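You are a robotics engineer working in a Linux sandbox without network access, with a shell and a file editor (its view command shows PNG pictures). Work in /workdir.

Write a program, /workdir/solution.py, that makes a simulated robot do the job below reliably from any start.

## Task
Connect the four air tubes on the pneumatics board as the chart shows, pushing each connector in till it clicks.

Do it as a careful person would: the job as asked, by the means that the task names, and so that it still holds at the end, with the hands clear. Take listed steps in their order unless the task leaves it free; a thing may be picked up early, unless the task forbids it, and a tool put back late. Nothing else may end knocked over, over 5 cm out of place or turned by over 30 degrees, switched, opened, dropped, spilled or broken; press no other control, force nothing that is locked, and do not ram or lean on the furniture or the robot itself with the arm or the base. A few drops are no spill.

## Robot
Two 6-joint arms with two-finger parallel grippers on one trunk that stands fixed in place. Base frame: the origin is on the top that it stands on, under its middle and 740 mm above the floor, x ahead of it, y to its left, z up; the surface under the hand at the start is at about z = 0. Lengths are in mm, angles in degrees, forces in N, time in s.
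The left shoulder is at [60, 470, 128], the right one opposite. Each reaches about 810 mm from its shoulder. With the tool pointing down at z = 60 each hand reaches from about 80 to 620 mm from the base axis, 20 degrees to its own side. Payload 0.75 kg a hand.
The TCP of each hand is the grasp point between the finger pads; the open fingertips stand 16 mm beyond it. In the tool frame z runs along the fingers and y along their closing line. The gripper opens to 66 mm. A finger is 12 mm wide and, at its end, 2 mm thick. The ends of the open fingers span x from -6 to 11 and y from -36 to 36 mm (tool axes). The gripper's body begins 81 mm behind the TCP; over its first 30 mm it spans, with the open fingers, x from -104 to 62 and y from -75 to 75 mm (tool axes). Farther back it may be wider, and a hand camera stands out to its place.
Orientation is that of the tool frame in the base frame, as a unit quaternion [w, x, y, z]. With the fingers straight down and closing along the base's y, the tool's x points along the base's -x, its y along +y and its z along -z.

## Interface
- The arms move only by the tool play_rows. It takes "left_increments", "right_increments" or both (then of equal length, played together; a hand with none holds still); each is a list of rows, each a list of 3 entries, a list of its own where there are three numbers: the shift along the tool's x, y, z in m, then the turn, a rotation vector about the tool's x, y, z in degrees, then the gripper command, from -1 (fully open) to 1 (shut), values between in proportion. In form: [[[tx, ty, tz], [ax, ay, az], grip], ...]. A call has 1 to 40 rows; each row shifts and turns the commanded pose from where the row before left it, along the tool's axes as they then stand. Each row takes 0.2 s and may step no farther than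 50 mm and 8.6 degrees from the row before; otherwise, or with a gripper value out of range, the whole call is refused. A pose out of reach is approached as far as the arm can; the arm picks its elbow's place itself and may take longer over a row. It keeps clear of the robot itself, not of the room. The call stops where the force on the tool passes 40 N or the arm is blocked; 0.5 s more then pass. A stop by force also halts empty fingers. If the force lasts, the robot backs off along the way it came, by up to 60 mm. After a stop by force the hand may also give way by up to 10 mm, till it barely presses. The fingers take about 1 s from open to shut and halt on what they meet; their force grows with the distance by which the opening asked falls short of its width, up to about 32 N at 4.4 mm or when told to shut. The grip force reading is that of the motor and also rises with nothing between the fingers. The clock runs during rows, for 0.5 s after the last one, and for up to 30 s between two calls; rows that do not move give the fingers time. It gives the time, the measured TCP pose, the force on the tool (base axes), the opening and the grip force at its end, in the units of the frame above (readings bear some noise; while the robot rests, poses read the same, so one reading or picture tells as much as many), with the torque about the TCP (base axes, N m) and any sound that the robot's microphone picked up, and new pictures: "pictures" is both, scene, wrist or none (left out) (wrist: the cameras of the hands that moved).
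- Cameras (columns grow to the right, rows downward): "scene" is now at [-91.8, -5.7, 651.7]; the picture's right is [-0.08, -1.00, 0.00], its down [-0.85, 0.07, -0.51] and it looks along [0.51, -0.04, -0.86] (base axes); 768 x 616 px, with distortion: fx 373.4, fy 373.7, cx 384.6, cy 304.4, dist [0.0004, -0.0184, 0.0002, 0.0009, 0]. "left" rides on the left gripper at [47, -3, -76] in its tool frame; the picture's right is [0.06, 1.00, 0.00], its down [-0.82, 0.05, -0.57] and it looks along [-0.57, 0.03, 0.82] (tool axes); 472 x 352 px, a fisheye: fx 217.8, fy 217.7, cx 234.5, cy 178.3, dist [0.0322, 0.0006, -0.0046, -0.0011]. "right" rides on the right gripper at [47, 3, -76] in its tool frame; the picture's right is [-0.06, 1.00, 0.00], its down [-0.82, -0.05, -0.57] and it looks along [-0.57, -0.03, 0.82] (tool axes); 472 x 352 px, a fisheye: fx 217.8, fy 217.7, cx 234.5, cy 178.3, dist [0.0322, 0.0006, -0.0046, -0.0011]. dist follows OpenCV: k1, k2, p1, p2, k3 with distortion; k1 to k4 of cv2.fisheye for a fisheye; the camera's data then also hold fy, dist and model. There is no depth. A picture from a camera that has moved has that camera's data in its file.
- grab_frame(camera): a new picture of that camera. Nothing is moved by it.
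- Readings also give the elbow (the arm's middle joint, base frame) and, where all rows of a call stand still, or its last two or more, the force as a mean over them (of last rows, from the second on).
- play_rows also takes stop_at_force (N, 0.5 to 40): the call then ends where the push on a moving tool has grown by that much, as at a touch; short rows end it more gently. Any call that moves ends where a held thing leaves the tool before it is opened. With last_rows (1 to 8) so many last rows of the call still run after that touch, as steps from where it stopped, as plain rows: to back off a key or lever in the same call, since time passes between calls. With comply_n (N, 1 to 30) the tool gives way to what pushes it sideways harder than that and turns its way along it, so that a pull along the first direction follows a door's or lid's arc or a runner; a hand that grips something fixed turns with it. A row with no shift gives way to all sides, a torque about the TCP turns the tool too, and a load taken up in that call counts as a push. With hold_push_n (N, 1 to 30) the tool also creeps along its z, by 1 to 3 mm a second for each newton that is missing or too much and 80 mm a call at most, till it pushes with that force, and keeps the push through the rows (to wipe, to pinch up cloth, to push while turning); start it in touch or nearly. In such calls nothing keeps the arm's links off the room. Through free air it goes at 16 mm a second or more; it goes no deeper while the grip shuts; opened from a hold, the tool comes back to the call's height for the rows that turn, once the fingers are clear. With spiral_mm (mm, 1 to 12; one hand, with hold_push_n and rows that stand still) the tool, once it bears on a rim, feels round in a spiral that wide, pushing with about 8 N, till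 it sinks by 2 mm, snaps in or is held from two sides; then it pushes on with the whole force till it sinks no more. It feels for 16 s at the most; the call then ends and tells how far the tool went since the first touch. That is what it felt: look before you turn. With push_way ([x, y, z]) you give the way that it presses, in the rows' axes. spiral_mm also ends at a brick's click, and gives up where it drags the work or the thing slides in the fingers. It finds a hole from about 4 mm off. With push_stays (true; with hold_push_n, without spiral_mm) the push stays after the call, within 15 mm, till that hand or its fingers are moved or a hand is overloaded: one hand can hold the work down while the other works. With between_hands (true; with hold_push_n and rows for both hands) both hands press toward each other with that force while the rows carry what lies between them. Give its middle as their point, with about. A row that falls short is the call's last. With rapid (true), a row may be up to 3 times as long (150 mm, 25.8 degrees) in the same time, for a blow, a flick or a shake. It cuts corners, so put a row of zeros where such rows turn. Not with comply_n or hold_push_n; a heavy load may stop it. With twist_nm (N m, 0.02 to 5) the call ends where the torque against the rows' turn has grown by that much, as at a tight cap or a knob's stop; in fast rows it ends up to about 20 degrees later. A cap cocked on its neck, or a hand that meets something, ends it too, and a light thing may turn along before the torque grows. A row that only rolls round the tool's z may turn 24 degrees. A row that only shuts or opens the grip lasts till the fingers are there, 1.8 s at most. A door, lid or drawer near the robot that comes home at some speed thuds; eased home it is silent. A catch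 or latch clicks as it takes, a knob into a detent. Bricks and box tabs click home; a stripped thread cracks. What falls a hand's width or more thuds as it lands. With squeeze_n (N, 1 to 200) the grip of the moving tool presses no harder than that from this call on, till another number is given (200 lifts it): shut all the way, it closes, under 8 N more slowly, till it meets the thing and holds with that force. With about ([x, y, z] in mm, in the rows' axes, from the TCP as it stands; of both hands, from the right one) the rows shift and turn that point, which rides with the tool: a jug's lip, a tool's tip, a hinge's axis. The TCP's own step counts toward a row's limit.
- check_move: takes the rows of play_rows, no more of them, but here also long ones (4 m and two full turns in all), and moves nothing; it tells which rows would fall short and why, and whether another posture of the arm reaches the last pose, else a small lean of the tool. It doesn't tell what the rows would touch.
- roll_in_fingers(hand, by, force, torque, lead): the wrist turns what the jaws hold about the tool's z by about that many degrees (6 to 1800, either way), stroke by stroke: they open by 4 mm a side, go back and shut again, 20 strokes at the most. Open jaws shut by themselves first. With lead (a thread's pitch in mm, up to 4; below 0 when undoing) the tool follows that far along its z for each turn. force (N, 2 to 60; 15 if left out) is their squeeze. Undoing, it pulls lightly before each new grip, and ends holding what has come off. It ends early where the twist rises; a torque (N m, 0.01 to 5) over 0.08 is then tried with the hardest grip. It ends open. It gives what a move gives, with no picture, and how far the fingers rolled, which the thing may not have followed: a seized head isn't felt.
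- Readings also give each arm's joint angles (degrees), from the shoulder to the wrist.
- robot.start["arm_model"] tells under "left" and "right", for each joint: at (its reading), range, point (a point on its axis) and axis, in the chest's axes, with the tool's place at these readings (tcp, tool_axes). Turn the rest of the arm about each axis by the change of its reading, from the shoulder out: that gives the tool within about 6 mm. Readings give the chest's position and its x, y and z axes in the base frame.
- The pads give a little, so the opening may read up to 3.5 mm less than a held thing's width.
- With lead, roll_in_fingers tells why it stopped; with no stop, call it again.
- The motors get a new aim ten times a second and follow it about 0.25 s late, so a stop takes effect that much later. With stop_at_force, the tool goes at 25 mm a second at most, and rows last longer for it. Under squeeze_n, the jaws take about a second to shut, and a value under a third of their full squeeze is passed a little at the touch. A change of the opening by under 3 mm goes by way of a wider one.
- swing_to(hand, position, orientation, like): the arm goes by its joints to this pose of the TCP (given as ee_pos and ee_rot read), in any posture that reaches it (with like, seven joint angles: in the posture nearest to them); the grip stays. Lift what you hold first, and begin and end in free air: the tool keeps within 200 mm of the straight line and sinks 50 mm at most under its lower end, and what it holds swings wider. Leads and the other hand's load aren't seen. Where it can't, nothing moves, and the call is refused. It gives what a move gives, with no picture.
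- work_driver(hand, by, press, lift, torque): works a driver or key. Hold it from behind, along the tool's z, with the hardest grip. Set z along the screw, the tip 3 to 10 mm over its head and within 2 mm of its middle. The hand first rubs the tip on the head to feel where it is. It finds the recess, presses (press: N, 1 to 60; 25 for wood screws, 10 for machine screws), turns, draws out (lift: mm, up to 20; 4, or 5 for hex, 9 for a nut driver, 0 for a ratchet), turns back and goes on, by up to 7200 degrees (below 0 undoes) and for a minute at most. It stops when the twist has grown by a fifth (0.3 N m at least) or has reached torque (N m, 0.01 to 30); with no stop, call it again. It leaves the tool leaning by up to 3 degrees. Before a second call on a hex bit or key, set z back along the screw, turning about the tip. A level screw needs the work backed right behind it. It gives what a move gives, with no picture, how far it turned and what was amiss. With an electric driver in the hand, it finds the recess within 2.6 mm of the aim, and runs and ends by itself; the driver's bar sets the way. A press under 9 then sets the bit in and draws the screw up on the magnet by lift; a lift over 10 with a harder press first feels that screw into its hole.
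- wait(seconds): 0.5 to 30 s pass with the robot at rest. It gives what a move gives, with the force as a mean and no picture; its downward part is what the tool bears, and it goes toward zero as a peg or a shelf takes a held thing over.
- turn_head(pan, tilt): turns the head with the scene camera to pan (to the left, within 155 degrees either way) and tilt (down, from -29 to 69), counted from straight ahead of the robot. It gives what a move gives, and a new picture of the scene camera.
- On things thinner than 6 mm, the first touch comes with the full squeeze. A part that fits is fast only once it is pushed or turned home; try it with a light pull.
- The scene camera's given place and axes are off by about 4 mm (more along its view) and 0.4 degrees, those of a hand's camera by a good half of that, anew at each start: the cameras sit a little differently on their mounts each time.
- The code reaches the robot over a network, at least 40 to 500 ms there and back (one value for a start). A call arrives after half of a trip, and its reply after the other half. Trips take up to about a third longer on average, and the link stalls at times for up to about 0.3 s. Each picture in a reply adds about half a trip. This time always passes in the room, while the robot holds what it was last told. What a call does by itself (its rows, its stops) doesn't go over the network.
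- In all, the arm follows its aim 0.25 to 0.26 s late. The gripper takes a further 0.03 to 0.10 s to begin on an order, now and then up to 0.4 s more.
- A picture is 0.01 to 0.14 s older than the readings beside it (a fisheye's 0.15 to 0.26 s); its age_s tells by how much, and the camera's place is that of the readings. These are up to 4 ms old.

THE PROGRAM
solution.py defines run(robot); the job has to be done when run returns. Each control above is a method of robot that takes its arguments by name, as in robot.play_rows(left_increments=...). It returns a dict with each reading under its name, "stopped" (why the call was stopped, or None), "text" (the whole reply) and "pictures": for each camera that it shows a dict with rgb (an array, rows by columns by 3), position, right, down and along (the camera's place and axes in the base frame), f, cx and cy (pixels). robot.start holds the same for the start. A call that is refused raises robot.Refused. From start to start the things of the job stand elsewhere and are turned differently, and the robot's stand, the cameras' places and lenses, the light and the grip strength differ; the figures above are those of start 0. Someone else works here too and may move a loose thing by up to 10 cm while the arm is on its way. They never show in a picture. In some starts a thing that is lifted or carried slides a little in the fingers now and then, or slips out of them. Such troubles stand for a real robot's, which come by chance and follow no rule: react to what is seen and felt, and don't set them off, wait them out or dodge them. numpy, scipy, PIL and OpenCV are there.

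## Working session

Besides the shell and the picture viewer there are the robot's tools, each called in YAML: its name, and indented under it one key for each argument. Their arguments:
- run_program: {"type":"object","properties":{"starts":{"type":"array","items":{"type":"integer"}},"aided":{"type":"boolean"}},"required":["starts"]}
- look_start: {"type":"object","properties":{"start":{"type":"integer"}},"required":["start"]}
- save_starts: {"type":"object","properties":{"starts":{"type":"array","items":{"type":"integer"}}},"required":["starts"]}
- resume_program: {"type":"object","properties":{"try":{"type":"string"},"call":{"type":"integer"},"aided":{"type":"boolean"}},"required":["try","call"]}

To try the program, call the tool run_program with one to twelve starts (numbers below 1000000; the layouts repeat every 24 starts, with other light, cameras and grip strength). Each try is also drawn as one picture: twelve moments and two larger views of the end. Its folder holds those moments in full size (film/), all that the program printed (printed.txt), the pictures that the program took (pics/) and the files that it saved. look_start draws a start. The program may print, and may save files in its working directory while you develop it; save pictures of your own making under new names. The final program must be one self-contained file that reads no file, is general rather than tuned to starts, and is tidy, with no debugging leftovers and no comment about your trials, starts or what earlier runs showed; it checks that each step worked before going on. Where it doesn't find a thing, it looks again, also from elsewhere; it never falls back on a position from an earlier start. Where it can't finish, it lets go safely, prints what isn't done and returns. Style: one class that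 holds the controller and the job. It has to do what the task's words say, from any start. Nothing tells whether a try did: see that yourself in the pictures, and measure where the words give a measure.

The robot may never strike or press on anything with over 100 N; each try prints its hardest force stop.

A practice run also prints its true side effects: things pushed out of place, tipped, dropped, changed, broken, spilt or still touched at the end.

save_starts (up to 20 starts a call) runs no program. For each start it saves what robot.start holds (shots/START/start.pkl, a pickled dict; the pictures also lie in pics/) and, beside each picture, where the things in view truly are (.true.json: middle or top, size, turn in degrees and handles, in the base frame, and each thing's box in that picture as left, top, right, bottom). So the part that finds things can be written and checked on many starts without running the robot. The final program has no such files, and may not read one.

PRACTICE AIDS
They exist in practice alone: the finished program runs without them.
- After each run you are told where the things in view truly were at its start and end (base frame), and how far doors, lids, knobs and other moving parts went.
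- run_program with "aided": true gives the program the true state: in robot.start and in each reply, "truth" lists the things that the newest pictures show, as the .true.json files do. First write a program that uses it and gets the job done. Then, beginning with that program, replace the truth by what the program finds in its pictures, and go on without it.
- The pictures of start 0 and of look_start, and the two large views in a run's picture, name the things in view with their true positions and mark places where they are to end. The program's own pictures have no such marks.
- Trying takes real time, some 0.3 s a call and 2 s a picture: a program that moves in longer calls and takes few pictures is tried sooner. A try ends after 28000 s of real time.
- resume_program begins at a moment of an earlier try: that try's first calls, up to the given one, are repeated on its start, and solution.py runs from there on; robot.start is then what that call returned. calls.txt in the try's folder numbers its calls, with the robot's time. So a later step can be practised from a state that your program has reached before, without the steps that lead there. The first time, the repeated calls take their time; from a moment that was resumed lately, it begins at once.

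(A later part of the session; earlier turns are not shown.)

```bash
cd /workdir && cat src/b_core.py
```

```text
class TubeJob:
    """The controller of both arms and the job that it does."""

    def __init__(self, robot):
        self.robot = robot
        self.reply = robot.start
        self.home = {hand: self.read_pose(hand) for hand in HANDS}
        self.aim = dict(self.home)
        self.opening = {hand: FULL_OPENING for hand in HANDS}
        self.lag = {hand: np.zeros(6) for hand in HANDS}
        self.heading = {hand: np.zeros(6) for hand in HANDS}
        self.mount = {hand: self.given_mount(hand) for hand in HANDS}
        # What is not known exactly: x, y and yaw of the board, then for each arm the errors of
        # its six joint readings and the shift of its hand along the tool axes.
        self.state = np.zeros(21)
        self.spread = np.diag(np.array([6, 6, 0.6] + 2 * [1, 1, 1, 2.5, 2.5, 3.5, 7, 3, 4]) ** 2)
        self.calibrated = set()
        self.wiring = {}
        self.plugged = set()
        self.held = None
        self.clicked = False
        self.troubles = []
        self.shifted = []

    def note(self, text):
        print(f"[{self.reply['t']:6.1f} s] {text}")

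    # ------------------------------------------------------------------ where the hands are

    def read_pose(self, hand):
        w, x, y, z = self.reply[hand + "_ee_rot"]
        return np.array(self.reply[hand + "_ee_pos"], float), Rotation.from_quat([x, y, z, w]).as_matrix()

    def read_joints(self, hand):
        """The joint readings, refined so that they agree with the finer reading of the TCP."""
        joints = np.delete(np.array(self.reply[hand + "_joint angles"], float), 2)
        slope = derivative(lambda q: forward(hand, q)[0], joints)
        return joints + np.linalg.pinv(slope) @ (self.read_pose(hand)[0] - forward(hand, joints)[0])

    @staticmethod
    def arm_errors(hand, state):
        first = 3 + 9 * HANDS.index(hand)
        return state[first:first + 6], state[first + 6:first + 9]

    def true_pose(self, hand, joints, state):
        offsets, shift = self.arm_errors(hand, state)
        place, axes = forward(hand, joints + offsets)
        return place + axes @ shift, axes

    def pose(self, hand):
        """Where the TCP is believed to be."""
        return self.true_pose(hand, self.read_joints(hand), self.state)

    def joints_for(self, hand, place, axes):
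        """The joint readings at which the TCP truly has this pose, or None."""
        offsets, shift = self.arm_errors(hand, self.state)
        joints = inverse(hand, place - axes @ shift, axes)
        return None if joints is None else joints - offsets

    def on_board(self, point, state=None):
        """From the board's frame to the base frame."""
        x, y, yaw = (self.state if state is None else state)[:3]
        return np.array([x, y, 0.0]) + np.asarray(point, float) @ turn("z", yaw).T

    def from_board(self, point):
        """From the base frame to the board's frame."""
        return (point - self.on_board([0, 0, 0])) @ turn("z", self.state[2])

    def mouth(self, port):
        return self.on_board([0.0, PORTS[port], PORT_HEIGHT])

    def inward(self):
        """The direction in which the connectors go in."""
        return turn("z", self.state[2])[:, 0]

    def learn(self, miss, doubt):
        """Improves the state from something felt: miss(state) is zero but for this doubt."""
        slope = derivative(miss, self.state)
        gain = self.spread @ slope.T @ np.linalg.inv(slope @ self.spread @ slope.T + doubt ** 2 * np.eye(len(slope)))
        self.state = self.state - gain @ miss(self.state)
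        self.spread = self.spread - gain @ slope @ self.spread

    # ------------------------------------------------------------------ moving

    def rows_to(self, hand, joints, step):
        """Rows that take the commanded pose straight to that of these joint angles."""
        (place, axes), (goal, goal_axes) = self.aim[hand], forward(hand, joints)
        rotation = Rotation.from_matrix(axes.T @ goal_axes).as_rotvec(degrees=True)
        count = int(max(np.linalg.norm(goal - place) / step, np.linalg.norm(rotation) / 7.0)) + 1
        self.aim[hand] = goal, goal_axes
        return [[((axes @ spin(rotation * k / count)).T @ (goal - place) / count / 1000.0).tolist(),
                 (rotation / count).tolist(), self.grip(hand)] for k in range(count)]

    def grip(self, hand):
        return float(1.0 - 2.0 * self.opening[hand] / FULL_OPENING)

    def still(self, hand, count):
        return [[[0.0, 0.0, 0.0], [0.0, 0.0, 0.0], self.grip(hand)]] * count

    def play(self, hand, rows, pictures="none", **options):
        for first in range(0, len(rows), 40):
            wanted = pictures if first + 40 >= len(rows) else "none"
            self.reply = self.robot.play_rows(**{hand + "_increments": rows[first:first + 40]}, pictures=wanted, **options)
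            self.clicked |= any(sound in str(self.reply.get("heard")) for sound in ("snap", "click"))
            if self.reply["stopped"] or any("out of reach" in key for key in self.reply):
                self.aim[hand] = self.read_pose(hand)
                self.heading[hand] = np.zeros(6)
                raise Setback(f"the {hand} arm stopped: {self.reply['stopped'] or 'out of reach'}")

    @staticmethod
    def nearest(joints, near):
        """The same pose with the wrist bent the way that is nearest to the given angles."""
        flipped = joints * [1, 1, 1, 1, -1, 1] + [0, 0, 0, 180, 0, 180]
        return near + min(wrap(joints - near), wrap(flipped - near), key=np.linalg.norm)

    def goal_joints(self, hand, place, axes, near):
        joints = self.joints_for(hand, place, axes)
        if joints is None:
            raise Setback(f"the {hand} arm cannot reach {np.round(place)}")
        offsets = self.arm_errors(hand, self.state)[0]
        return self.nearest(joints + offsets, near + offsets) - offsets

    def move(self, hand, *poses, step=30.0, pictures="none", free=True, **options):
        """Goes through true poses, allowing for joint friction. Free moves also learn the sag."""
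        rows, goal = [], self.read_joints(hand)
        for place, axes in poses:
            start, goal = goal, self.goal_joints(hand, place, axes, goal)
            self.heading[hand] = np.where(abs(goal - start) > 0.25, np.sign(goal - start), self.heading[hand])
            rows += self.rows_to(hand, goal + self.lag[hand] + self.heading[hand] * SLACK, step)
        self.play(hand, rows + self.still(hand, 2 if len(rows) > 2 or pictures != "none" else 0), pictures, **options)
        if free:
            self.lag[hand] += 0.8 * np.clip(goal - self.read_joints(hand), -1.5, 1.5)

    def creep(self, hand, pose_at, progress, stride, limit):
        """Follows the line pose_at(progress) in small steps, till the limit or till something holds the hand up.

        Gives by how much the commanded joint angles led the true ones while the hand still moved.
        """
        joints = self.read_joints(hand)
        command = self.nearest(inverse(hand, *self.aim[hand]), joints)
        track, leads = [progress()], [command - joints]
        while track[-1] < limit and len(track) < 30 and (len(track) < 6 or track[-1] - track[-5] > 1.2 * stride):
            command = command + 0.8 * (self.goal_joints(hand, *pose_at(track[-1] + stride), joints) - joints)
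            self.play(hand, self.rows_to(hand, command, 10.0))
            joints = self.read_joints(hand)
            track.append(progress())
            leads.append(command - joints)
        return np.mean(leads[-7:-3] or leads, axis=0)

    def set_opening(self, hand, opening):
        self.opening[hand] = opening
        self.play(hand, self.still(hand, 2))

    def width(self, hand):
        return self.reply[hand + "_grip_width"]

    # ------------------------------------------------------------------ pictures

    def given_mount(self, hand):
        """Place and axes of a hand camera in the tool frame."""
        view = self.view_of(self.robot.start["pictures"][hand])
        place, axes = self.read_pose(hand)
        return axes.T @ (view["origin"] - place), axes.T @ view["axes"]

    @staticmethod
    def view_of(picture):
        left, _, right = np.linalg.svd(np.array([picture["right"], picture["down"], picture["along"]], float).T)
        return dict(picture, origin=np.array(picture["position"], float), axes=left @ right)

    def from_hand(self, hand, view, pose):
        """The view as it stands when the TCP has this pose."""
        return dict(view, origin=pose[0] + pose[1] @ self.mount[hand][0], axes=pose[1] @ self.mount[hand][1])

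    def finger_outlines(self, hand, view):
        view = self.from_hand(hand, view, (np.zeros(3), np.eye(3)))
        return [project(view, (FINGER + [0.0, self.width(hand) / 2, 0.0]) * [1, side, 1]) for side in (-1, 1)]

    def picture(self, camera):
        if camera not in (self.reply.get("pictures") or {}):
            self.reply = dict(self.reply, pictures=self.robot.grab_frame(camera=camera)["pictures"])
        return self.reply["pictures"][camera]

    def look(self, camera):
        """A view with its colours balanced on the table, a map for each colour and one of what is usable."""
        view = self.view_of(self.picture(camera))
        rgb = view["rgb"].astype(np.float32)
        usable = np.ones(rgb.shape[:2], np.float32)
        if camera in HANDS:
            view = self.from_hand(camera, view, self.pose(camera))
            rows, columns = np.indices(usable.shape)
            usable[np.hypot(columns - view["cx"], rows - view["cy"]) > 1.04 * view["f"]] = 0.0
            for outline in self.finger_outlines(camera, view):
                cv2.fillPoly(usable, [np.round(outline).astype(np.int32)], 0.0)
        edge = self.state[0] - 15.0 if self.state[0] else 350.0
        table = lattice(np.zeros(3), [1, 0, 0], np.arange(150.0, edge, 6.0), [0, 1, 0], np.arange(-450.0, 120.0, 6.0))
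        shades = sample(view, rgb, table)[sample(view, usable, table) > 0.99]
        shades = shades if len(shades) > 20 else rgb[:60, 150:320].reshape(-1, 3)
        rgb *= (np.array([100.0, 125.0, 115.0]) / np.maximum(np.median(shades, axis=0), 1.0)).astype(np.float32)
        red, green, blue = cv2.split(rgb)
        total = red + green + blue + 60.0
        view.update(rgb=rgb, usable=usable,
                    blue=ramp((2 * blue - red - green) / total, 0.25, 0.55),
                    red=ramp((2 * red - green - blue) / total, 0.1, 0.5),
                    yellow=ramp((red + green - 2 * blue) / total, 0.1, 0.45))
        view["yellow"] *= ramp(green / (red + 1.0), 0.5, 0.7)
        view["red"] *= 1.0 - ramp(green / (red + 1.0), 0.55, 0.75)
        level = np.maximum(2 * green - (red + blue) / 2, rgb.max(axis=2) - 10.0)     # shadows stay green
        size = 45 if camera in HANDS else 13
        ground = cv2.morphologyEx(level, cv2.MORPH_CLOSE, cv2.getStructuringElement(cv2.MORPH_ELLIPSE, (size, size)))
        view["black"] = ramp((np.minimum(ground, 135.0) - level) / np.clip(ground - 35.0, 30.0, 100.0), 0.4, 0.75)
        view["black"] *= 1.0 - cv2.dilate(np.maximum(view["blue"], view["red"]), np.ones((3, 3)))
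        return view

    # ------------------------------------------------------------------ the board and the chart

    def find_board(self, view):
        """Matches the row of blue port rings; true if it was found."""
        xs, ys = np.arange(280.0, 580.0), np.arange(-640.0, 230.0)
        blue = sample(view, view["blue"], lattice(PORT_HEIGHT * UP, [1, 0, 0], xs, [0, 1, 0], ys))
        spots = np.clip(cv2.GaussianBlur(blue, (0, 0), 4) - cv2.GaussianBlur(blue, (0, 0), 9), 0.0, 0.2)
        best = (0.0,)
        for yaw in np.arange(-12.0, 12.1, 0.5):
            shifts = np.outer(list(PORTS.values()), turn("z", yaw)[:2, 1])
            score = sum(cv2.warpAffine(spots, np.float32([[1, 0, -dy], [0, 1, -dx]]), spots.shape[::-1])
                        for dx, dy in shifts)
            score = cv2.GaussianBlur(score, (0, 0), 2)
            row, column = np.unravel_index(score.argmax(), score.shape)
            best = max(best, (score[row, column], xs[row], ys[column], yaw))
        if best[0] > 0.95:
            self.state[:3] = best[1:]
        return best[0] > 0.95

    def read_chart(self, view):
        """Reads the colours of the eight lines that hang from the chart's ports; true if it could."""
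        up = turn("z", self.state[2]) @ turn("y", CHART_LEAN)[:, 2]
        points = lattice(self.on_board([CHART_FOOT, 0, 0]), up, np.arange(60.0, 280.0),
                         turn("z", self.state[2])[:, 1], np.arange(120.0, -600.0, -1.0))
        light = sample(view, view["rgb"], points).min(axis=2)
        paper = cv2.morphologyEx(light, cv2.MORPH_CLOSE, np.ones((1, 19)))
        lines = cv2.erode(1.0 - light / (paper + 1.0), np.ones((11, 1))) * (paper > 80.0) > 0.35
        maps = np.stack([sample(view, view[colour], points) for colour in COLOURS[:3]] + [0.0 * light + 0.25])
        readings = []
        for row, ink in enumerate(lines):
            runs = [run for run, in ndimage.find_objects(ndimage.label(ink)[0])]
            names = [COLOURS[maps[:, row, run].mean(axis=1).argmax()] for run in runs]
            readings += [tuple(names[k:k + 8]) for k in range(len(runs) - 7)
                         if sorted(names[k:k + 8]) == sorted(2 * COLOURS) and runs[k + 7].start - runs[k].start < 400]
        best = max(set(readings), key=readings.count, default=None)
        if readings.count(best) >= 5:
            self.wiring = dict(zip(PORTS, best))
        return bool(self.wiring)

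    # ------------------------------------------------------------------ calibrating an arm

    def learn_mount(self, hand, views):
        """Shifts a hand camera so that the fingertips lie where its pictures show them."""
        light = np.max([view["rgb"].max(axis=2) for view in views], axis=0)
        fingers = ramp(light, 110.0, 65.0).astype(np.float32)
        seen = []
        for outline in self.finger_outlines(hand, views[0]):
            corner = np.round(outline[0]).astype(int) - [25, 12]
            shape = np.zeros((60, 50), np.uint8)
            cv2.fillPoly(shape, [np.round((outline - corner) * 16).astype(np.int32)], 255, cv2.LINE_AA, 4)
            window = fingers[corner[1] - 16:corner[1] + 76, corner[0] - 16:corner[0] + 66]
            misfit = cv2.matchTemplate(window, shape.astype(np.float32) / 255.0, cv2.TM_SQDIFF)
            weights = np.exp(np.maximum((misfit.min() - misfit) / 8.0, -30.0))
            seen.append(outline[0] + np.array(ndimage.center_of_mass(weights))[::-1] - 16.0)
        place, axes = self.mount[hand]

        def residual(shift):
            self.mount[hand] = place + shift, axes
            tips = [outline[0] for outline in self.finger_outlines(hand, views[0])]
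            return np.concatenate([np.ravel(tips) - np.ravel(seen), shift / 2.0])

        residual(least_squares(residual, np.zeros(3)).x)

    @staticmethod
    def ring_spots(view):
        """Middle and radius of each compact blue spot that is wholly in view."""
        clear = cv2.erode(view["usable"], np.ones((7, 7)), borderValue=0.0)
        spots = []
        for contour in cv2.findContours(np.uint8(view["blue"] > 0.5), cv2.RETR_EXTERNAL, cv2.CHAIN_APPROX_NONE)[0]:
            moments = cv2.moments(cv2.convexHull(contour))
            radius = cv2.minEnclosingCircle(contour)[1] + 0.5
            if moments["m00"] > max(12.0, 0.9 * radius ** 2) and clear[contour[:, 0, 1], contour[:, 0, 0]].all():
                spots.append([moments["m10"] / moments["m00"], moments["m01"] / moments["m00"], radius])
        return np.reshape(spots, (-1, 3))

    def sight_rail(self, hand, view, joints):
        """Improves the state from the free port rings in a hand camera's view (a Kalman update)."""
        rings = np.array([[RING_DEPTH / 2, y, PORT_HEIGHT] for port, y in PORTS.items() if port not in self.plugged])
        spots = self.ring_spots(view)
        if len(rings) < 2 or len(spots) < 2:
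            return 0

        def predict(state):         # the last six entries: how this one pose strays from the model
            place, axes = self.true_pose(hand, joints, state)
            pose = place + state[21:24], spin(state[24:]) @ axes
            return project(self.from_hand(hand, view, pose), self.on_board(rings, state))

        prior = np.concatenate([self.state, np.zeros(6)])
        spread = np.diag(np.array([0.0] * 21 + [1.3] * 3 + [0.3] * 3) ** 2)
        spread[:21, :21] = self.spread
        sizes = view["f"] * RING_RADIUS / np.linalg.norm(self.on_board(rings) - view["origin"], axis=1)
        pairs = [(ring, spot) for ring, size in enumerate(sizes) for spot in range(len(spots))
                 if 0.7 * size < spots[spot, 2] < 1.35 * size + 1.0]
        expected, slope = predict(prior), derivative(predict, prior)

        def update(matches, about, expected, slope):
            rows = np.concatenate([slope[ring] for ring, _ in matches])
            misses = np.concatenate([spots[spot, :2] - expected[ring] for ring, spot in matches])
            gain = spread @ rows.T @ np.linalg.inv(rows @ spread @ rows.T + np.eye(len(rows)))
            return prior + gain @ (misses + rows @ (about - prior)), spread - gain @ rows @ spread

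        def support(pair, state, spread):
            ring, spot = pair
            miss = spots[spot, :2] - expected[ring] - slope[ring] @ (state - prior)
            scatter = slope[ring] @ spread @ slope[ring].T + 4.0 * np.eye(2)
            return 9.0 - 0.5 * (miss @ np.linalg.solve(scatter, miss) + np.log(np.linalg.det(scatter)))

        best = (0.0, [])
        for pair in pairs:
            matches, total, gained = [], 0.0, support(pair, prior, spread)
            while gained > (0.0 if matches else -4.0):
                matches, total = matches + [pair], total + gained
                state, narrowed = update(matches, prior, expected, slope)
                gained, pair = max([(support(other, state, narrowed), other) for other in pairs
                                    if all(other[0] != ring and other[1] != spot for ring, spot in matches)],
                                   default=(0.0, None))
            best = max(best, (total, matches))
        matches = best[1]
        if len(matches) < (2 if hand in self.calibrated else 3):
            return 0
        state = prior
        for _ in range(3):
            state, narrowed = update(matches, state, predict(state), derivative(predict, state))
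        self.state, self.spread = state[:21], narrowed[:21, :21]
        return len(matches)

    # ------------------------------------------------------------------ seeing connectors

    @staticmethod
    def pixels_round(view, outline, margin):
        """Usable pixels near an outline."""
        low = np.maximum(outline.min(axis=0) - margin, 0).astype(int)
        high = np.minimum(outline.max(axis=0) + margin + 1, view["usable"].shape[::-1]).astype(int)
        rows, columns = np.nonzero(view["usable"][low[1]:max(high[1], 0), low[0]:max(high[0], 0)])
        pixels = np.stack([columns, rows], axis=1) + low
        return pixels[depth_inside(pixels, outline) > -margin]

    @staticmethod
    def body_shape(view, pixels, centre, axis, blur):
        """How much of each pixel shows a connector's coloured body."""
        shape = ramp(depth_inside(pixels, cylinder(view, centre, axis, BODY)), -blur, blur)
        if axis @ (centre - view["origin"]) > 0:
            shape *= ramp(depth_inside(pixels, cylinder(view, centre, axis, COLLAR)), blur, -blur)
        return shape

    def evidence(self, view, colour, centre, axis, blur):
        """The pixels round a connector, how much of its colour they show and how much each counts."""
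        scale = view["f"] / np.linalg.norm(centre - view["origin"])
        outline = cylinder(view, centre, axis, BODY)
        blur = max(blur * scale, 1.2)
        pixels = self.pixels_round(view, outline, blur + 3.0 * scale)
        pixels = pixels[::1 + len(pixels) // 1500]
        seen = view[colour][pixels[:, 1], pixels[:, 0]]
        weight = 1.0 - self.foreign(view, colour)[pixels[:, 1], pixels[:, 0]] * (1.0 - seen)
        outside = ramp(depth_inside(pixels, outline), 1.0, -1.0)
        for part in (TUBE, STEM) if colour == "black" else (TUBE,):
            weight *= 1.0 - outside * ramp(depth_inside(pixels, cylinder(view, centre, axis, part)), -2.0, 0.0)
        return view, pixels, seen, weight, blur

    @staticmethod
    def foreign(view, colour):
        return np.max([view[other] for other in COLOURS if other != colour], axis=0)

    def fit_body(self, views, colour, placed, stiffness):
        """Fits a connector whose centre and axis are placed(change); stiffness keeps the change small.

        Gives the change, and for the last view a score up to 1 and the share of the body that is covered.
        """
        change = np.zeros(len(stiffness))
        for coarse in (2.5, 0.0):
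            proofs = [self.evidence(view, colour, *placed(change), coarse) for view in views]

            def residual(change):
                return np.concatenate([weight * (self.body_shape(view, pixels, *placed(change), blur) - seen)
                                       for view, pixels, seen, weight, blur in proofs] + [stiffness * change])

            change = change + least_squares(lambda more: residual(change + more), 0.0 * change,
                                            lambda more: derivative(residual, change + more, 0.02),
                                            max_nfev=14, ftol=1e-3).x
        view, pixels, seen, weight, blur = proofs[-1]
        shape = self.body_shape(view, pixels, *placed(change), blur)
        inside, outside = weight * (shape > 0.8), weight * (shape < 0.05)
        if inside.sum() < 0.35 * (shape > 0.8).sum() + 3.0 or not outside.any():
            return change, 0.0, 1.0
        score = np.average(seen, weights=inside) - np.average(seen, weights=outside)
        return change, score, 1.0 - inside.sum() / (shape > 0.8).sum()

    def fit_loose(self, views, connector):
        """Fits a loose connector anew. Its height and pitch are only changed where two views tell them."""
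        def changed(change):
            x, y, yaw, z, pitch = np.pad(change, (0, 5 - len(change)))
            return dict(connector, centre=connector["centre"] + [x, y, z],
                        yaw=wrap(connector["yaw"] + 4.0 * yaw), pitch=connector["pitch"] + 4.0 * pitch)

        def placed(change):
            moved = changed(change)
            return moved["centre"], (turn("z", moved["yaw"]) @ turn("y", -moved["pitch"]))[:, 0]

        stiffness = np.array([0.01, 0.01, 0.01] + ([0.5, 3.0] if len(views) > 1 else []))
        change, score, covered = self.fit_body(views, connector["colour"], placed, stiffness)
        return dict(changed(change), score=score, covered=covered)

    def tube_behind(self, view, colour, centre, yaw):
        """How plainly a tube leaves this connector on the side opposite to yaw."""
        axes = turn("z", yaw)
        points = lattice(centre - 1.0 * UP, -axes[:, 0], np.arange(19.0, 42.0, 2.0), axes[:, 1], np.arange(-4.0, 4.1))
        on_table = self.from_board(points)[..., 0] < -8.0
        return float((sample(view, view[colour] * view["usable"], points) * on_table).max(axis=1).mean())

    def work_area(self, points, colour):
        """Whether points lie on the open table in front of the rail, off the tape and the robot's feet."""
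        board = self.from_board(points)
        inside = (board[..., 0] < -7.0) & (board[..., 1] < (TAPE - 12.0 if colour == "yellow" else TAPE + 40.0))
        for foot, radius in [(np.zeros(3), 100.0)] + [(shoulder, 125.0) for shoulder in SHOULDERS.values()]:
            inside &= np.linalg.norm((points - foot)[..., :2], axis=-1) > radius
        return inside

    def find_connectors(self, view, colour, near=None):
        """The loose connectors of a colour in a view, the plainest first; all over the table or near a point."""
        if near is None:
            xs, ys = np.arange(70.0, self.state[0] + 20.0, 2.0), np.arange(-620.0, 260.0, 2.0)
        else:
            xs, ys = np.arange(-60.0, 61.0, 2.0) + near[0], np.arange(-60.0, 61.0, 2.0) + near[1]
        points = lattice(BODY[2] * UP, [1, 0, 0], xs, [0, 1, 0], ys)
        paint = sample(view, view[colour] * view["usable"], points)
        blobs = cv2.GaussianBlur(paint, (0, 0), 2.0)
        peaks = (blobs == ndimage.maximum_filter(blobs, 9)) & (blobs > 0.45)
        peaks &= cv2.blur(paint, (25, 25)) < 0.45
        found = []
        for point in points[peaks & self.work_area(points, colour)]:
            if any(np.linalg.norm(point - other["centre"]) < 11.0 for other in found):
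                continue
            yaws = np.arange(0.0, 360.0, 15.0)
            yaw = max(yaws, key=lambda yaw: self.lies_along(view, colour, point, yaw))
            connector = self.fit_loose([view], dict(colour=colour, centre=point, yaw=yaw, pitch=0.0))
            if connector["score"] < 0.3 or not self.work_area(connector["centre"], colour):
                continue
            tubes = [self.tube_behind(view, colour, connector["centre"], connector["yaw"] + flip) for flip in (0, 180)]
            if tubes[1] > tubes[0]:
                connector = self.fit_loose([view], dict(connector, yaw=connector["yaw"] + 180.0))
            connector["score"] -= 0.3 * min(tubes) + max(0.0, 0.3 - max(tubes))
            if connector["score"] > 0.5 and all(np.linalg.norm(connector["centre"] - other["centre"]) > 10.0
                                                for other in found):
                found.append(connector)
        return sorted(found, key=lambda connector: -connector["score"])

    @staticmethod
    def lies_along(view, colour, point, yaw):
        """A rough score for a connector at this point with this heading."""
        axes = turn("z", yaw)
        paint = sample(view, view[colour], lattice(point, axes[:, 0], np.arange(-30.0, 11.0, 4.0),
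                                                   axes[:, 1], np.array([-10.0, -4.0, 0.0, 4.0, 10.0])))
        return paint[5:, 1:4].mean() - paint[5:, ::4].mean() + 0.3 * paint[:3, 2].mean()
```

```bash
cd /workdir && cat src/c_job.py
```

```text
    # ------------------------------------------------------------------ what an arm can do

    def strain(self, hand, place, axes):
        """How awkward a pose of the TCP is; infinite if it is out of reach or the hand would touch something."""
        joints = self.joints_for(hand, place, axes)
        if joints is None:
            return np.inf
        span = np.linalg.norm(place - HAND_LENGTH * axes[:, 2] - SHOULDERS[hand])
        elbow = SHOULDERS[hand] + turn("z", MIRROR[hand] * joints[0]) @ turn("y", joints[1]) @ (UPPER_ARM[2] * UP)
        body = self.from_board(place + HAND_BODY @ axes.T)
        gaps = np.maximum(OBSTACLES[:, None, 0] - body, body - OBSTACLES[:, None, 1]).max(axis=2)
        before_chart = CHART_FOOT + body[:, 2] * np.tan(np.radians(CHART_LEAN)) - body[:, 0]
        margins = np.array([(590.0 - span) / 35.0, (63.0 - joints[1]) / 6.0, (170.0 - joints[2]) / 6.0,
                            (125.0 - abs(joints[3])) / 20.0, (joints[4] - 8.0) / 8.0, (120.0 - joints[4]) / 6.0,
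                            (165.0 - abs(joints[5])) / 10.0, (self.from_board(elbow)[1] - WALL - 70.0) / 15.0,
                            (gaps.min() - 4.0) / 8.0, (body[:, 2].min() - 20.0) / 12.0,
                            (before_chart.min() - 15.0) / 10.0, (body[:, 1].min() - WALL - 30.0) / 10.0])
        return np.inf if margins.min() < 0.0 else 2.0 * np.exp(-margins).sum()

    @staticmethod
    def grip_of(tilt):
        """How a connector sits in fingers that took it from the table with this tilt."""
        axes = attitude(0.0, tilt)
        drop = BODY[2] + (FINGERTIPS @ axes[2]).min()
        return dict(tilt=tilt, centre=np.array([2.5, 0.0, (drop - 2.5 * axes[2, 0]) / axes[2, 2]]) + 2.0 * axes[0])

    @staticmethod
    def holding_pose(grip, centre, yaw, roll=0.0):
        """The pose of the TCP that puts a connector held this way level at a centre, heading along yaw."""
        axes = attitude(yaw, grip["tilt"], roll)
        return centre - axes @ grip["centre"], axes

    def plugging_pose(self, grip, tip, roll):
        return self.holding_pose(grip, tip - STEM[1] * self.inward(), self.state[2], roll)

    def table_cost(self, hand, grip, centre, yaw):
        """The strain of taking a connector from this place on the table, or of laying it there."""
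        place, axes = self.holding_pose(grip, centre, yaw)
        to_rail = OBSTACLES[0, 0, 0] - self.from_board(place + FINGERTIPS @ axes.T)[:, 0].max()
        return (max(self.strain(hand, place + height * UP, axes) for height in (0.0, 65.0))
                + 4.0 * ramp(to_rail, 2.0, -8.0) + abs(grip["tilt"] - TILTS[0]) / 25.0)

    def plug_cost(self, hand, grip, port):
        """The least strain of plugging into a port, and the roll about the port's axis that gives it."""
        def cost(roll):
            tips = [self.mouth(port) + depth * self.inward() for depth in (SEAT_DEPTH, -40.0)]
            return max(self.strain(hand, *self.plugging_pose(grip, tip, roll)) for tip in tips) + (roll / 30.0) ** 2

        return min((cost(roll), roll) for roll in ROLLS)

    # ------------------------------------------------------------------ choosing the next step

    def open_ports(self, colour):
        """From left to right."""
        return [port for port in PORTS if self.wiring[port] == colour and port not in self.plugged]

    def clutter(self, view, colour, centre, yaw):
        """How much of other tubes the scene view shows where the fingers would stand, from 0 to 1."""
        axes = turn("z", yaw)
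        points = lattice(centre, axes[:, 0], np.arange(-30.0, 26.0, 2.0), axes[:, 1], np.arange(-16.0, 16.1, 2.0))
        paint = sample(view, self.foreign(view, colour), points) * (self.from_board(points)[..., 0] < -8.0)
        return ramp(paint.mean(), 0.01, 0.12)

    def burying(self, loose):
        """For each colour, how many loose connectors get under plugged tubes at best if it is done first."""
        def buried(colour, connector):
            x, y, _ = self.from_board(connector["centre"])
            ports = [PORTS[port] for port in PORTS if self.wiring[port] == colour]
            return ramp(x, -210.0, -150.0) * ramp(min(y - min(ports), max(ports) - y), -35.0, -10.0)

        def total(order):
            return sum(buried(colour, connector) for place, colour in enumerate(order)
                       for later in order[place + 1:] for connector in loose[later])

        totals = {order: total(order) for order in permutations(loose)}
        return {colour: min(totals[order] for order in totals if order[0] == colour) - min(totals.values())
                for colour in loose}

    def port_choices(self, connector, others):
        """The open ports of a connector, each with a cost for twisting the tube."""
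        ports = self.open_ports(connector["colour"])
        if len(ports) == 1 or not others:
            return [(port, 0.0) for port in ports]
        mine, other = [(one["centre"] - 90.0 * turn("z", one["yaw"])[:, 0])[1] for one in (connector, others[0])]
        return [(port, 1.5 * (outward * (mine - other) < 0.0)
                 + 4.0 * ramp(outward * (others[0]["centre"] - self.mouth(port))[1], -20.0, 40.0))
                for port, outward in zip(ports, (1.0, -1.0))]

    def choices(self, view):
        """The loose connectors in a view with their ports, and how little each should come next."""
        found = {colour: self.find_connectors(view, colour) for colour in COLOURS if self.open_ports(colour)}
        likely = {colour: connectors[:len(self.open_ports(colour))] for colour, connectors in found.items()}
        burying = self.burying(likely)
        for colour, connectors in found.items():
            for rank, connector in enumerate(connectors):
                cost = 6.0 * max(0.0, 0.85 - connector["score"]) + 4.0 * (rank >= len(likely[colour]))
                cost += 3.0 * self.clutter(view, colour, connector["centre"], connector["yaw"])
                cost += 1.5 * len(self.troubles_with(connector))
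                cost += 3.0 + 2.5 * burying[colour] if len(self.open_ports(colour)) == 2 else 0.0
                for port, twist in self.port_choices(connector, [one for one in likely[colour] if one is not connector]):
                    yield connector, port, cost + twist

    def troubles_with(self, connector):
        return [other for other in self.troubles if other["colour"] == connector["colour"]
                and np.linalg.norm(other["centre"] - connector["centre"]) < 25.0]

    def plan(self, view):
        """The best next step as connector, hand, tilt and port; without a port it is for the other hand."""
        steps = []
        for connector, port, cost in self.choices(view):
            for hand in self.calibrated:
                for tilt in TILTS:
                    grip = self.grip_of(tilt)
                    pick = cost + self.table_cost(hand, grip, connector["centre"], connector["yaw"])
                    if pick < np.inf:
                        steps.append((pick + self.plug_cost(hand, grip, port)[0], connector, hand, tilt, port))
                        steps.append((pick + 6.0, connector, hand, tilt, None))
        return min(steps, key=lambda step: step[0])[1:] if steps else None

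    def free_spot(self, hand, view, near):
        """A clear place on the table near a point, where a hand can lay the held connector down."""
        colour = self.held["colour"]
        anchors = [self.mouth(port) for port in self.plugged if self.wiring[port] == colour]

        def cost(spot):
            taut = any(np.linalg.norm(spot - anchor) > 240.0 for anchor in anchors)
            return (self.table_cost(hand, self.held, spot, self.state[2]) + 10.0 * taut
                    + 4.0 * self.clutter(view, colour, spot, self.state[2]) + np.linalg.norm(spot - near) / 30.0)

        spots = [self.on_board([x, y, BODY[2]]) for x in range(-180, -59, 20) for y in range(-500, 31, 15)]
        return min(sorted(spots, key=lambda spot: np.linalg.norm(spot - near))[:120], key=cost)

    # ------------------------------------------------------------------ picking up and laying down

    def touch_down(self, hand, place, axes):
        """Lowers the hand to a pose and a little beyond, till the fingertips rest on something."""
        self.creep(hand, lambda depth: (place - depth * UP, axes), lambda: place[2] - self.pose(hand)[0][2], 2.6, 6.0)

    def look_again(self, views, connector):
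        seen = self.fit_loose(views, connector)
        if seen["score"] < 0.35 or abs(wrap(seen["yaw"] - connector["yaw"])) > 30.0:
            raise Setback(f"the {connector['colour']} connector is not seen plainly")
        return seen

    def locate(self, hand, connector, grip):
        """Finds a connector again with the hand camera, from one side and from straight behind."""
        self.opening[hand] = PICK_OPENING
        place, axes = self.holding_pose(grip, connector["centre"], connector["yaw"])
        lookouts = [place + turn("z", connector["yaw"]) @ [-25.0, side, 70.0] for side in (-40.0, 40.0)]
        self.move(hand, (min(lookouts, key=lambda at: self.strain(hand, at, axes)), axes), pictures="wrist")
        views = [self.look(hand)]
        found = [other for other in self.find_connectors(views[0], connector["colour"], connector["centre"])
                 if np.linalg.norm(other["centre"] - connector["centre"]) < 30.0
                 and self.table_cost(hand, grip, other["centre"], other["yaw"]) < np.inf]
        if not found:
            raise Setback(f"the {connector['colour']} connector is not where it was seen")
        connector = min(found, key=lambda other: np.linalg.norm(other["centre"] - connector["centre"]))
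        place, axes = self.holding_pose(grip, connector["centre"], connector["yaw"])
        self.move(hand, (place + 55.0 * UP, axes), (place + 28.0 * UP, axes), step=15.0, pictures="wrist")
        views.append(self.look(hand))
        ray = (views[0]["origin"] - connector["centre"]) / (views[0]["origin"] - connector["centre"])[2]
        centre = max((connector["centre"] + height * ray for height in np.arange(-8.0, 20.0)),
                     key=lambda centre: self.lies_along(views[1], connector["colour"], centre, connector["yaw"]))
        return self.look_again(views, dict(connector, centre=centre))

    def stand_over(self, hand, connector, grip):
        """Sets the open fingers to both sides of a connector; gives how it lies between them."""
        for _ in range(3):
            place, axes = self.holding_pose(grip, connector["centre"], connector["yaw"])
            self.move(hand, (place + 12.0 * UP, axes), step=8.0)
            self.touch_down(hand, place, axes)
            connector = self.look_again([self.look(hand)], connector)
            stands, axes = self.pose(hand)
            ahead, aside, _ = (connector["centre"] - stands - axes @ grip["centre"]) @ turn("z", connector["yaw"])
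            if -3.5 < ahead < 4.5 and abs(aside) < 4.5:
                return dict(colour=connector["colour"], tilt=grip["tilt"] - connector["pitch"],
                            centre=(connector["centre"] - stands) @ axes * [1, 0, 1])
            self.move(hand, (stands + 22.0 * UP, axes), step=10.0)
        raise Setback("the fingers did not get round the connector")

    def crowding(self, hand, colour):
        """The share of the gap between the open fingertips in which another tube shows."""
        view, (place, axes) = self.look(hand), self.pose(hand)
        gap = lattice(place + 13.0 * axes[:, 2], axes[:, 0], np.arange(-4.0, 16.0), axes[:, 1], np.arange(-11.0, 12.0))
        return sample(view, self.foreign(view, colour) * view["usable"], gap).mean()

    def pick(self, hand, connector, tilt):
        """Takes a connector from the table; true if the grip is deep and free of other tubes."""
        planned = self.grip_of(tilt)
        grip = self.stand_over(hand, self.locate(hand, connector, planned), planned)
        shallow = (grip["centre"] - planned["centre"]) @ -attitude(0.0, tilt)[2]
        crowded = self.crowding(hand, grip["colour"])
        self.set_opening(hand, 0.0)
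        self.held = grip
        self.check_hold(hand)
        return shallow < 3.5 and crowded < 0.06

    def holds(self, hand):
        return self.held is not None and 9.5 < self.width(hand) < 13.5

    def check_hold(self, hand):
        if not self.holds(hand):
            raise Setback(f"the {hand} fingers do not hold the connector (opening {self.width(hand):.1f})")

    def held_at(self, pose, grip=None):
        """Centre and axis of the held connector when the TCP has this pose."""
        grip = grip or self.held
        return pose[0] + pose[1] @ grip["centre"], pose[1] @ attitude(0.0, grip["tilt"])[0]

    def tip(self, pose):
        centre, axis = self.held_at(pose)
        return centre + STEM[1] * axis

    def fit_held(self, hand, view):
        """Measures how the connector sits in the fingers."""
        self.check_hold(hand)
        pose = self.pose(hand)

        def grip(guess):
            return dict(self.held, centre=self.held["centre"] + guess[:3] @ attitude(0.0, self.held["tilt"]),
                        tilt=self.held["tilt"] + 4.0 * guess[3])

        guess, score, _ = self.fit_body([view], self.held["colour"], lambda guess: self.held_at(pose, grip(guess)),
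                                        np.array([2.5, 5.0, 2.5, 4.0]))
        if score < 0.35:
            raise Setback("the connector is not seen in the fingers")
        self.held = grip(guess)

    def carry(self, hand, place, axes, height, pictures="none"):
        """Takes the held connector to a pose at this height of the TCP; it stops if the tube snags."""
        start, start_axes = self.pose(hand)
        self.move(hand, (start * [1, 1, 0] + height * UP, start_axes), (place * [1, 1, 0] + height * UP, axes),
                  step=20.0, stop_at_force=SNAG_FORCE)
        self.check_hold(hand)
        self.move(hand, (place, axes), step=12.0, pictures=pictures)

    def lay_down(self, hand, spot):
        place, axes = self.holding_pose(self.held, spot, self.state[2])
        far = np.linalg.norm(place - self.pose(hand)[0]) > 80.0
        self.carry(hand, place + 12.0 * UP, axes, 90.0 if far else max(45.0, self.pose(hand)[0][2]))
        self.touch_down(hand, place, axes)
        self.let_go(hand)

    def let_go(self, hand):
        """Opens the fingers and draws them away, back and upward."""
        self.move(hand, self.pose(hand), free=False)
        self.set_opening(hand, max(PICK_OPENING, self.width(hand) + 6.0) if self.held else self.opening[hand])
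        self.held = None
        place, axes = self.pose(hand)
        clear = place - 20.0 * axes[:, 2] + 10.0 * UP
        self.move(hand, (clear, axes), (clear + max(0.0, 130.0 - clear[2]) * UP, axes), step=15.0)

    # ------------------------------------------------------------------ plugging

    def without(self, view, outlines):
        """The view with these outlines marked as not usable."""
        hidden = np.zeros_like(view["usable"])
        for outline in outlines:
            cv2.fillConvexPoly(hidden, cv2.convexHull(np.round(outline).astype(np.int32)), 1.0)
        return dict(view, usable=view["usable"] * (1.0 - cv2.dilate(hidden, np.ones((3, 3)))))

    def fit_ring(self, hand, view, mouth, reach):
        """The middle of the blue ring, found within reach of a point and in the same upright plane."""
        centre, axis = self.held_at(self.pose(hand))
        view = self.without(view, [cylinder(view, centre, axis, part) for part in (BODY, STEM, TUBE)])
        board = turn("z", self.state[2])
        steps = np.arange(-reach - 9.0, reach + 9.1, 0.25)
        points = lattice(mouth, board[:, 1], steps, UP, steps)
        ray = (mouth - view["origin"]) @ board
        slant = -RING_DEPTH / 2 * ray[1:] / ray[0]
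        across = np.stack(np.meshgrid(*2 * [np.arange(-9.0, 9.1, 0.25)], indexing="ij"), axis=-1)
        ring = np.float32(ramp(np.linalg.norm(across - slant, axis=-1) - RING_RADIUS, 0.9, -0.5)
                          * ramp(np.linalg.norm(across, axis=-1) - BORE_RADIUS, -0.7, 0.7))
        usable, blue = sample(view, view["usable"], points), sample(view, view["blue"], points)
        match = (cv2.matchTemplate(np.float32(2.0 * usable * blue), ring, cv2.TM_CCORR)
                 - cv2.matchTemplate(usable, ring ** 2, cv2.TM_CCORR)) / (ring ** 2).sum()
        if match.max() < 0.12:
            raise Setback("the port is not seen")
        side, height = 0.25 * np.array(np.unravel_index(match.argmax(), match.shape)) - reach
        return mouth + side * board[:, 1] + height * UP

    def sight_mouth(self, hand, view, mouth, reach):
        """The point nearest to the expected mouth on the line of sight to its ring."""
        ray = self.fit_ring(hand, view, mouth, reach) - view["origin"]
        return view["origin"] + ray * (ray @ (mouth - view["origin"])) / (ray @ ray)

    def line_up(self, hand, mouth, roll):
        """With the tip some way before a port, measures the connector and the mouth again."""
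        view = self.look(hand)
        mouth = self.sight_mouth(hand, view, mouth, 14.0)
        self.fit_held(hand, self.without(view, [cylinder(view, mouth, self.inward(), (0.0, 5.0, RING_RADIUS + 1.0))]))
        if self.strain(hand, *self.plugging_pose(self.held, mouth, roll)) == np.inf:
            raise Setback("the connector has turned too far in the fingers")
        self.move(hand, self.plugging_pose(self.held, mouth - 15.0 * self.inward(), roll), step=8.0, pictures="wrist")
        return self.sight_mouth(hand, self.look(hand), mouth, 6.0)

    def depth(self, hand, mouth):
        return (self.tip(self.pose(hand)) - mouth) @ self.inward()

    def pressing(self, hand, force):
        """The change of the commanded joint angles that pushes the tip inward with this force."""
        slope = derivative(lambda joints: self.tip(self.true_pose(hand, joints, self.state)), self.read_joints(hand))
        return SOFTNESS * np.degrees(slope.T @ self.inward()) * force / 1000.0

    def insert(self, hand, aim, roll, doubt):
        """Steers the tip to the aim and pushes, harder where it does not go on, till it clicks.

        True if the tip got into the bore; doubt is by how much the mouth may lie beyond the aim.
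        """
        inward, self.clicked = self.inward(), False
        lead = self.creep(hand, lambda depth: self.plugging_pose(self.held, aim + depth * inward, roll),
                          lambda: self.depth(hand, aim), 2.0, doubt)
        track, force, inside, line = [self.depth(hand, aim)], 6.0, False, aim
        while not self.clicked and force < PUSH_FORCE and len(track) < 40:
            pose = self.plugging_pose(self.held, line + track[-1] * inward, roll)
            command = self.goal_joints(hand, *pose, self.read_joints(hand)) + lead + self.pressing(hand, force)
            self.play(hand, self.rows_to(hand, command, 4.0))
            track.append(self.depth(hand, aim))
            force += 2.5 if track[-1] - track[-2] < 1.2 else 0.0
            inside = track[-1] > doubt + 1.5 or track[-1] > max(track[0], -doubt) + 3.0
            if inside:
                line = line + 0.5 * (self.tip(self.pose(hand)) - track[-1] * inward - line)
            elif len(track) > 3 and track[-1] - track[-4] < 0.45:
                break
        return inside or self.clicked

    def withstands_pull(self, hand, mouth):
        self.move(hand, self.pose(hand), free=False)
        seated = self.depth(hand, mouth)
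        pull = self.read_joints(hand) + self.lag[hand] + self.pressing(hand, -PULL_FORCE)
        self.play(hand, self.rows_to(hand, pull, 4.0) + self.still(hand, 2))
        self.check_hold(hand)
        return self.depth(hand, mouth) > seated - 3.5

    def plug(self, hand, port):
        cost, roll = self.plug_cost(hand, self.held, port)
        if cost == np.inf:
            raise Setback(f"port {port} is out of reach with this grip")
        mouth, inward, doubt = self.mouth(port), self.inward(), 4.0
        self.carry(hand, *self.plugging_pose(self.held, mouth - 36.0 * inward, roll), 90.0, pictures="wrist")
        for offset in SEARCH:
            mouth = self.line_up(hand, mouth, roll)
            inside = self.insert(hand, mouth + turn("z", self.state[2]) @ offset, roll, doubt)
            if self.clicked and self.withstands_pull(hand, mouth):
                break
            if not inside:      # the tip stands on the rim, which tells how deep the mouth lies
                mouth, doubt = mouth + (self.depth(hand, mouth) - 0.3) * inward, 2.0
                mouth = self.fit_ring(hand, self.look(hand), mouth, 6.0)
            self.back_out(hand)
            self.move(hand, self.plugging_pose(self.held, mouth - 32.0 * inward, roll), step=8.0, pictures="wrist")
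        else:
            raise Setback(f"the connector did not go into port {port}")
        self.plugged.add(port)
        self.move(hand, self.pose(hand), free=False)
        joints = self.read_joints(hand)
        self.learn(lambda state: self.tip(self.true_pose(hand, joints, state))
                   - self.on_board([SEAT_DEPTH, PORTS[port], PORT_HEIGHT], state), 1.5)
        self.let_go(hand)

    def back_out(self, hand):
        """Draws the held connector's tip straight back, clear of the ports."""
        for _ in range(6):
            place, axes = self.pose(hand)
            if self.from_board(self.tip((place, axes)))[0] < -12.0:
                return
            self.move(hand, (place - 12.0 * self.inward(), axes), step=5.0, free=False)

    # ------------------------------------------------------------------ the job

    def survey(self):
        """Finds the board and reads the chart, turning the head if need be."""
        pan, tilt = self.reply["head pan, tilt"]
        for left, down in [(0, 0), (0, -10), (-15, -5), (12, -5), (0, -20)]:
            if left or down:
                self.reply = self.robot.turn_head(pan=pan + left, tilt=tilt + down)
            view = self.look("scene")
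            if self.find_board(view) and self.read_chart(view):
                return True
        return False

    def calibrate(self, hand):
        """Shows the ports to a hand camera from several sides, to learn the errors of that arm."""
        sightings = []
        for x, y, z, yaw, tilt in LOOKOUTS[hand]:
            pose = self.on_board([x, y, z]), attitude(self.state[2] + yaw, tilt)
            if self.strain(hand, *pose) < np.inf:
                self.move(hand, pose, pictures="wrist")
                sightings.append((self.look(hand), self.read_joints(hand)))
        self.learn_mount(hand, [view for view, _ in sightings])
        for view, joints in sorted(sightings, key=lambda sighting: -len(self.ring_spots(sighting[0]))):
            if self.sight_rail(hand, view, joints):
                self.calibrated.add(hand)
        self.park(hand)

    def park(self, hand):
        self.move(hand, self.true_pose(hand, inverse(hand, *self.home[hand]), self.state), step=40.0)

    def recover(self, hand, view):
        """Lays down or lets go of whatever the hand has, and parks it."""
        if self.holds(hand):
            try:
                self.back_out(hand)
                self.lay_down(hand, self.free_spot(hand, view, self.pose(hand)[0]))
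            except Setback as setback:
                self.note(str(setback))
        self.let_go(hand)
        self.park(hand)

    def step(self):
        """Looks at the table and takes one connector a step further."""
        view = self.look("scene")
        plan = self.plan(view)
        if plan is None:
            self.note("no loose connector is seen within reach")
            self.reply = self.robot.wait(seconds=1.0)
            return
        connector, hand, tilt, port = plan
        try:
            if not self.pick(hand, connector, tilt) and self.shifted.count(connector["colour"]) < 4:
                self.shifted.append(connector["colour"])
                self.lay_down(hand, self.free_spot(hand, view, connector["centre"]))
                self.note(f"{connector['colour']} connector drawn clear of another tube")
            elif port is None:
                self.lay_down(hand, self.free_spot(hand, view, self.on_board([-100.0, 0.0, 0.0]) * [1, 0, 0]))
                self.note(f"{connector['colour']} connector laid down for the other hand")
            else:
                self.plug(hand, port)
                self.note(f"{connector['colour']} connector clicked into port {port}")
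            self.park(hand)
        except Setback as setback:
            self.note(str(setback))
            self.troubles.append(connector)
            self.recover(hand, view)

    def run(self):
        if not self.survey():
            print("Not done: the board or its chart was not found, so no tube is connected.")
            return
        for hand in HANDS:
            self.calibrate(hand)
        for _ in range(16):
            if len(self.plugged) < len(PORTS):
                self.step()
        missing = [f"{colour} at {port}" for port, colour in self.wiring.items() if port not in self.plugged]
        print("Not done: " + ", ".join(missing) if missing else "All four tubes are connected.")


def run(robot):
    TubeJob(robot).run()
```

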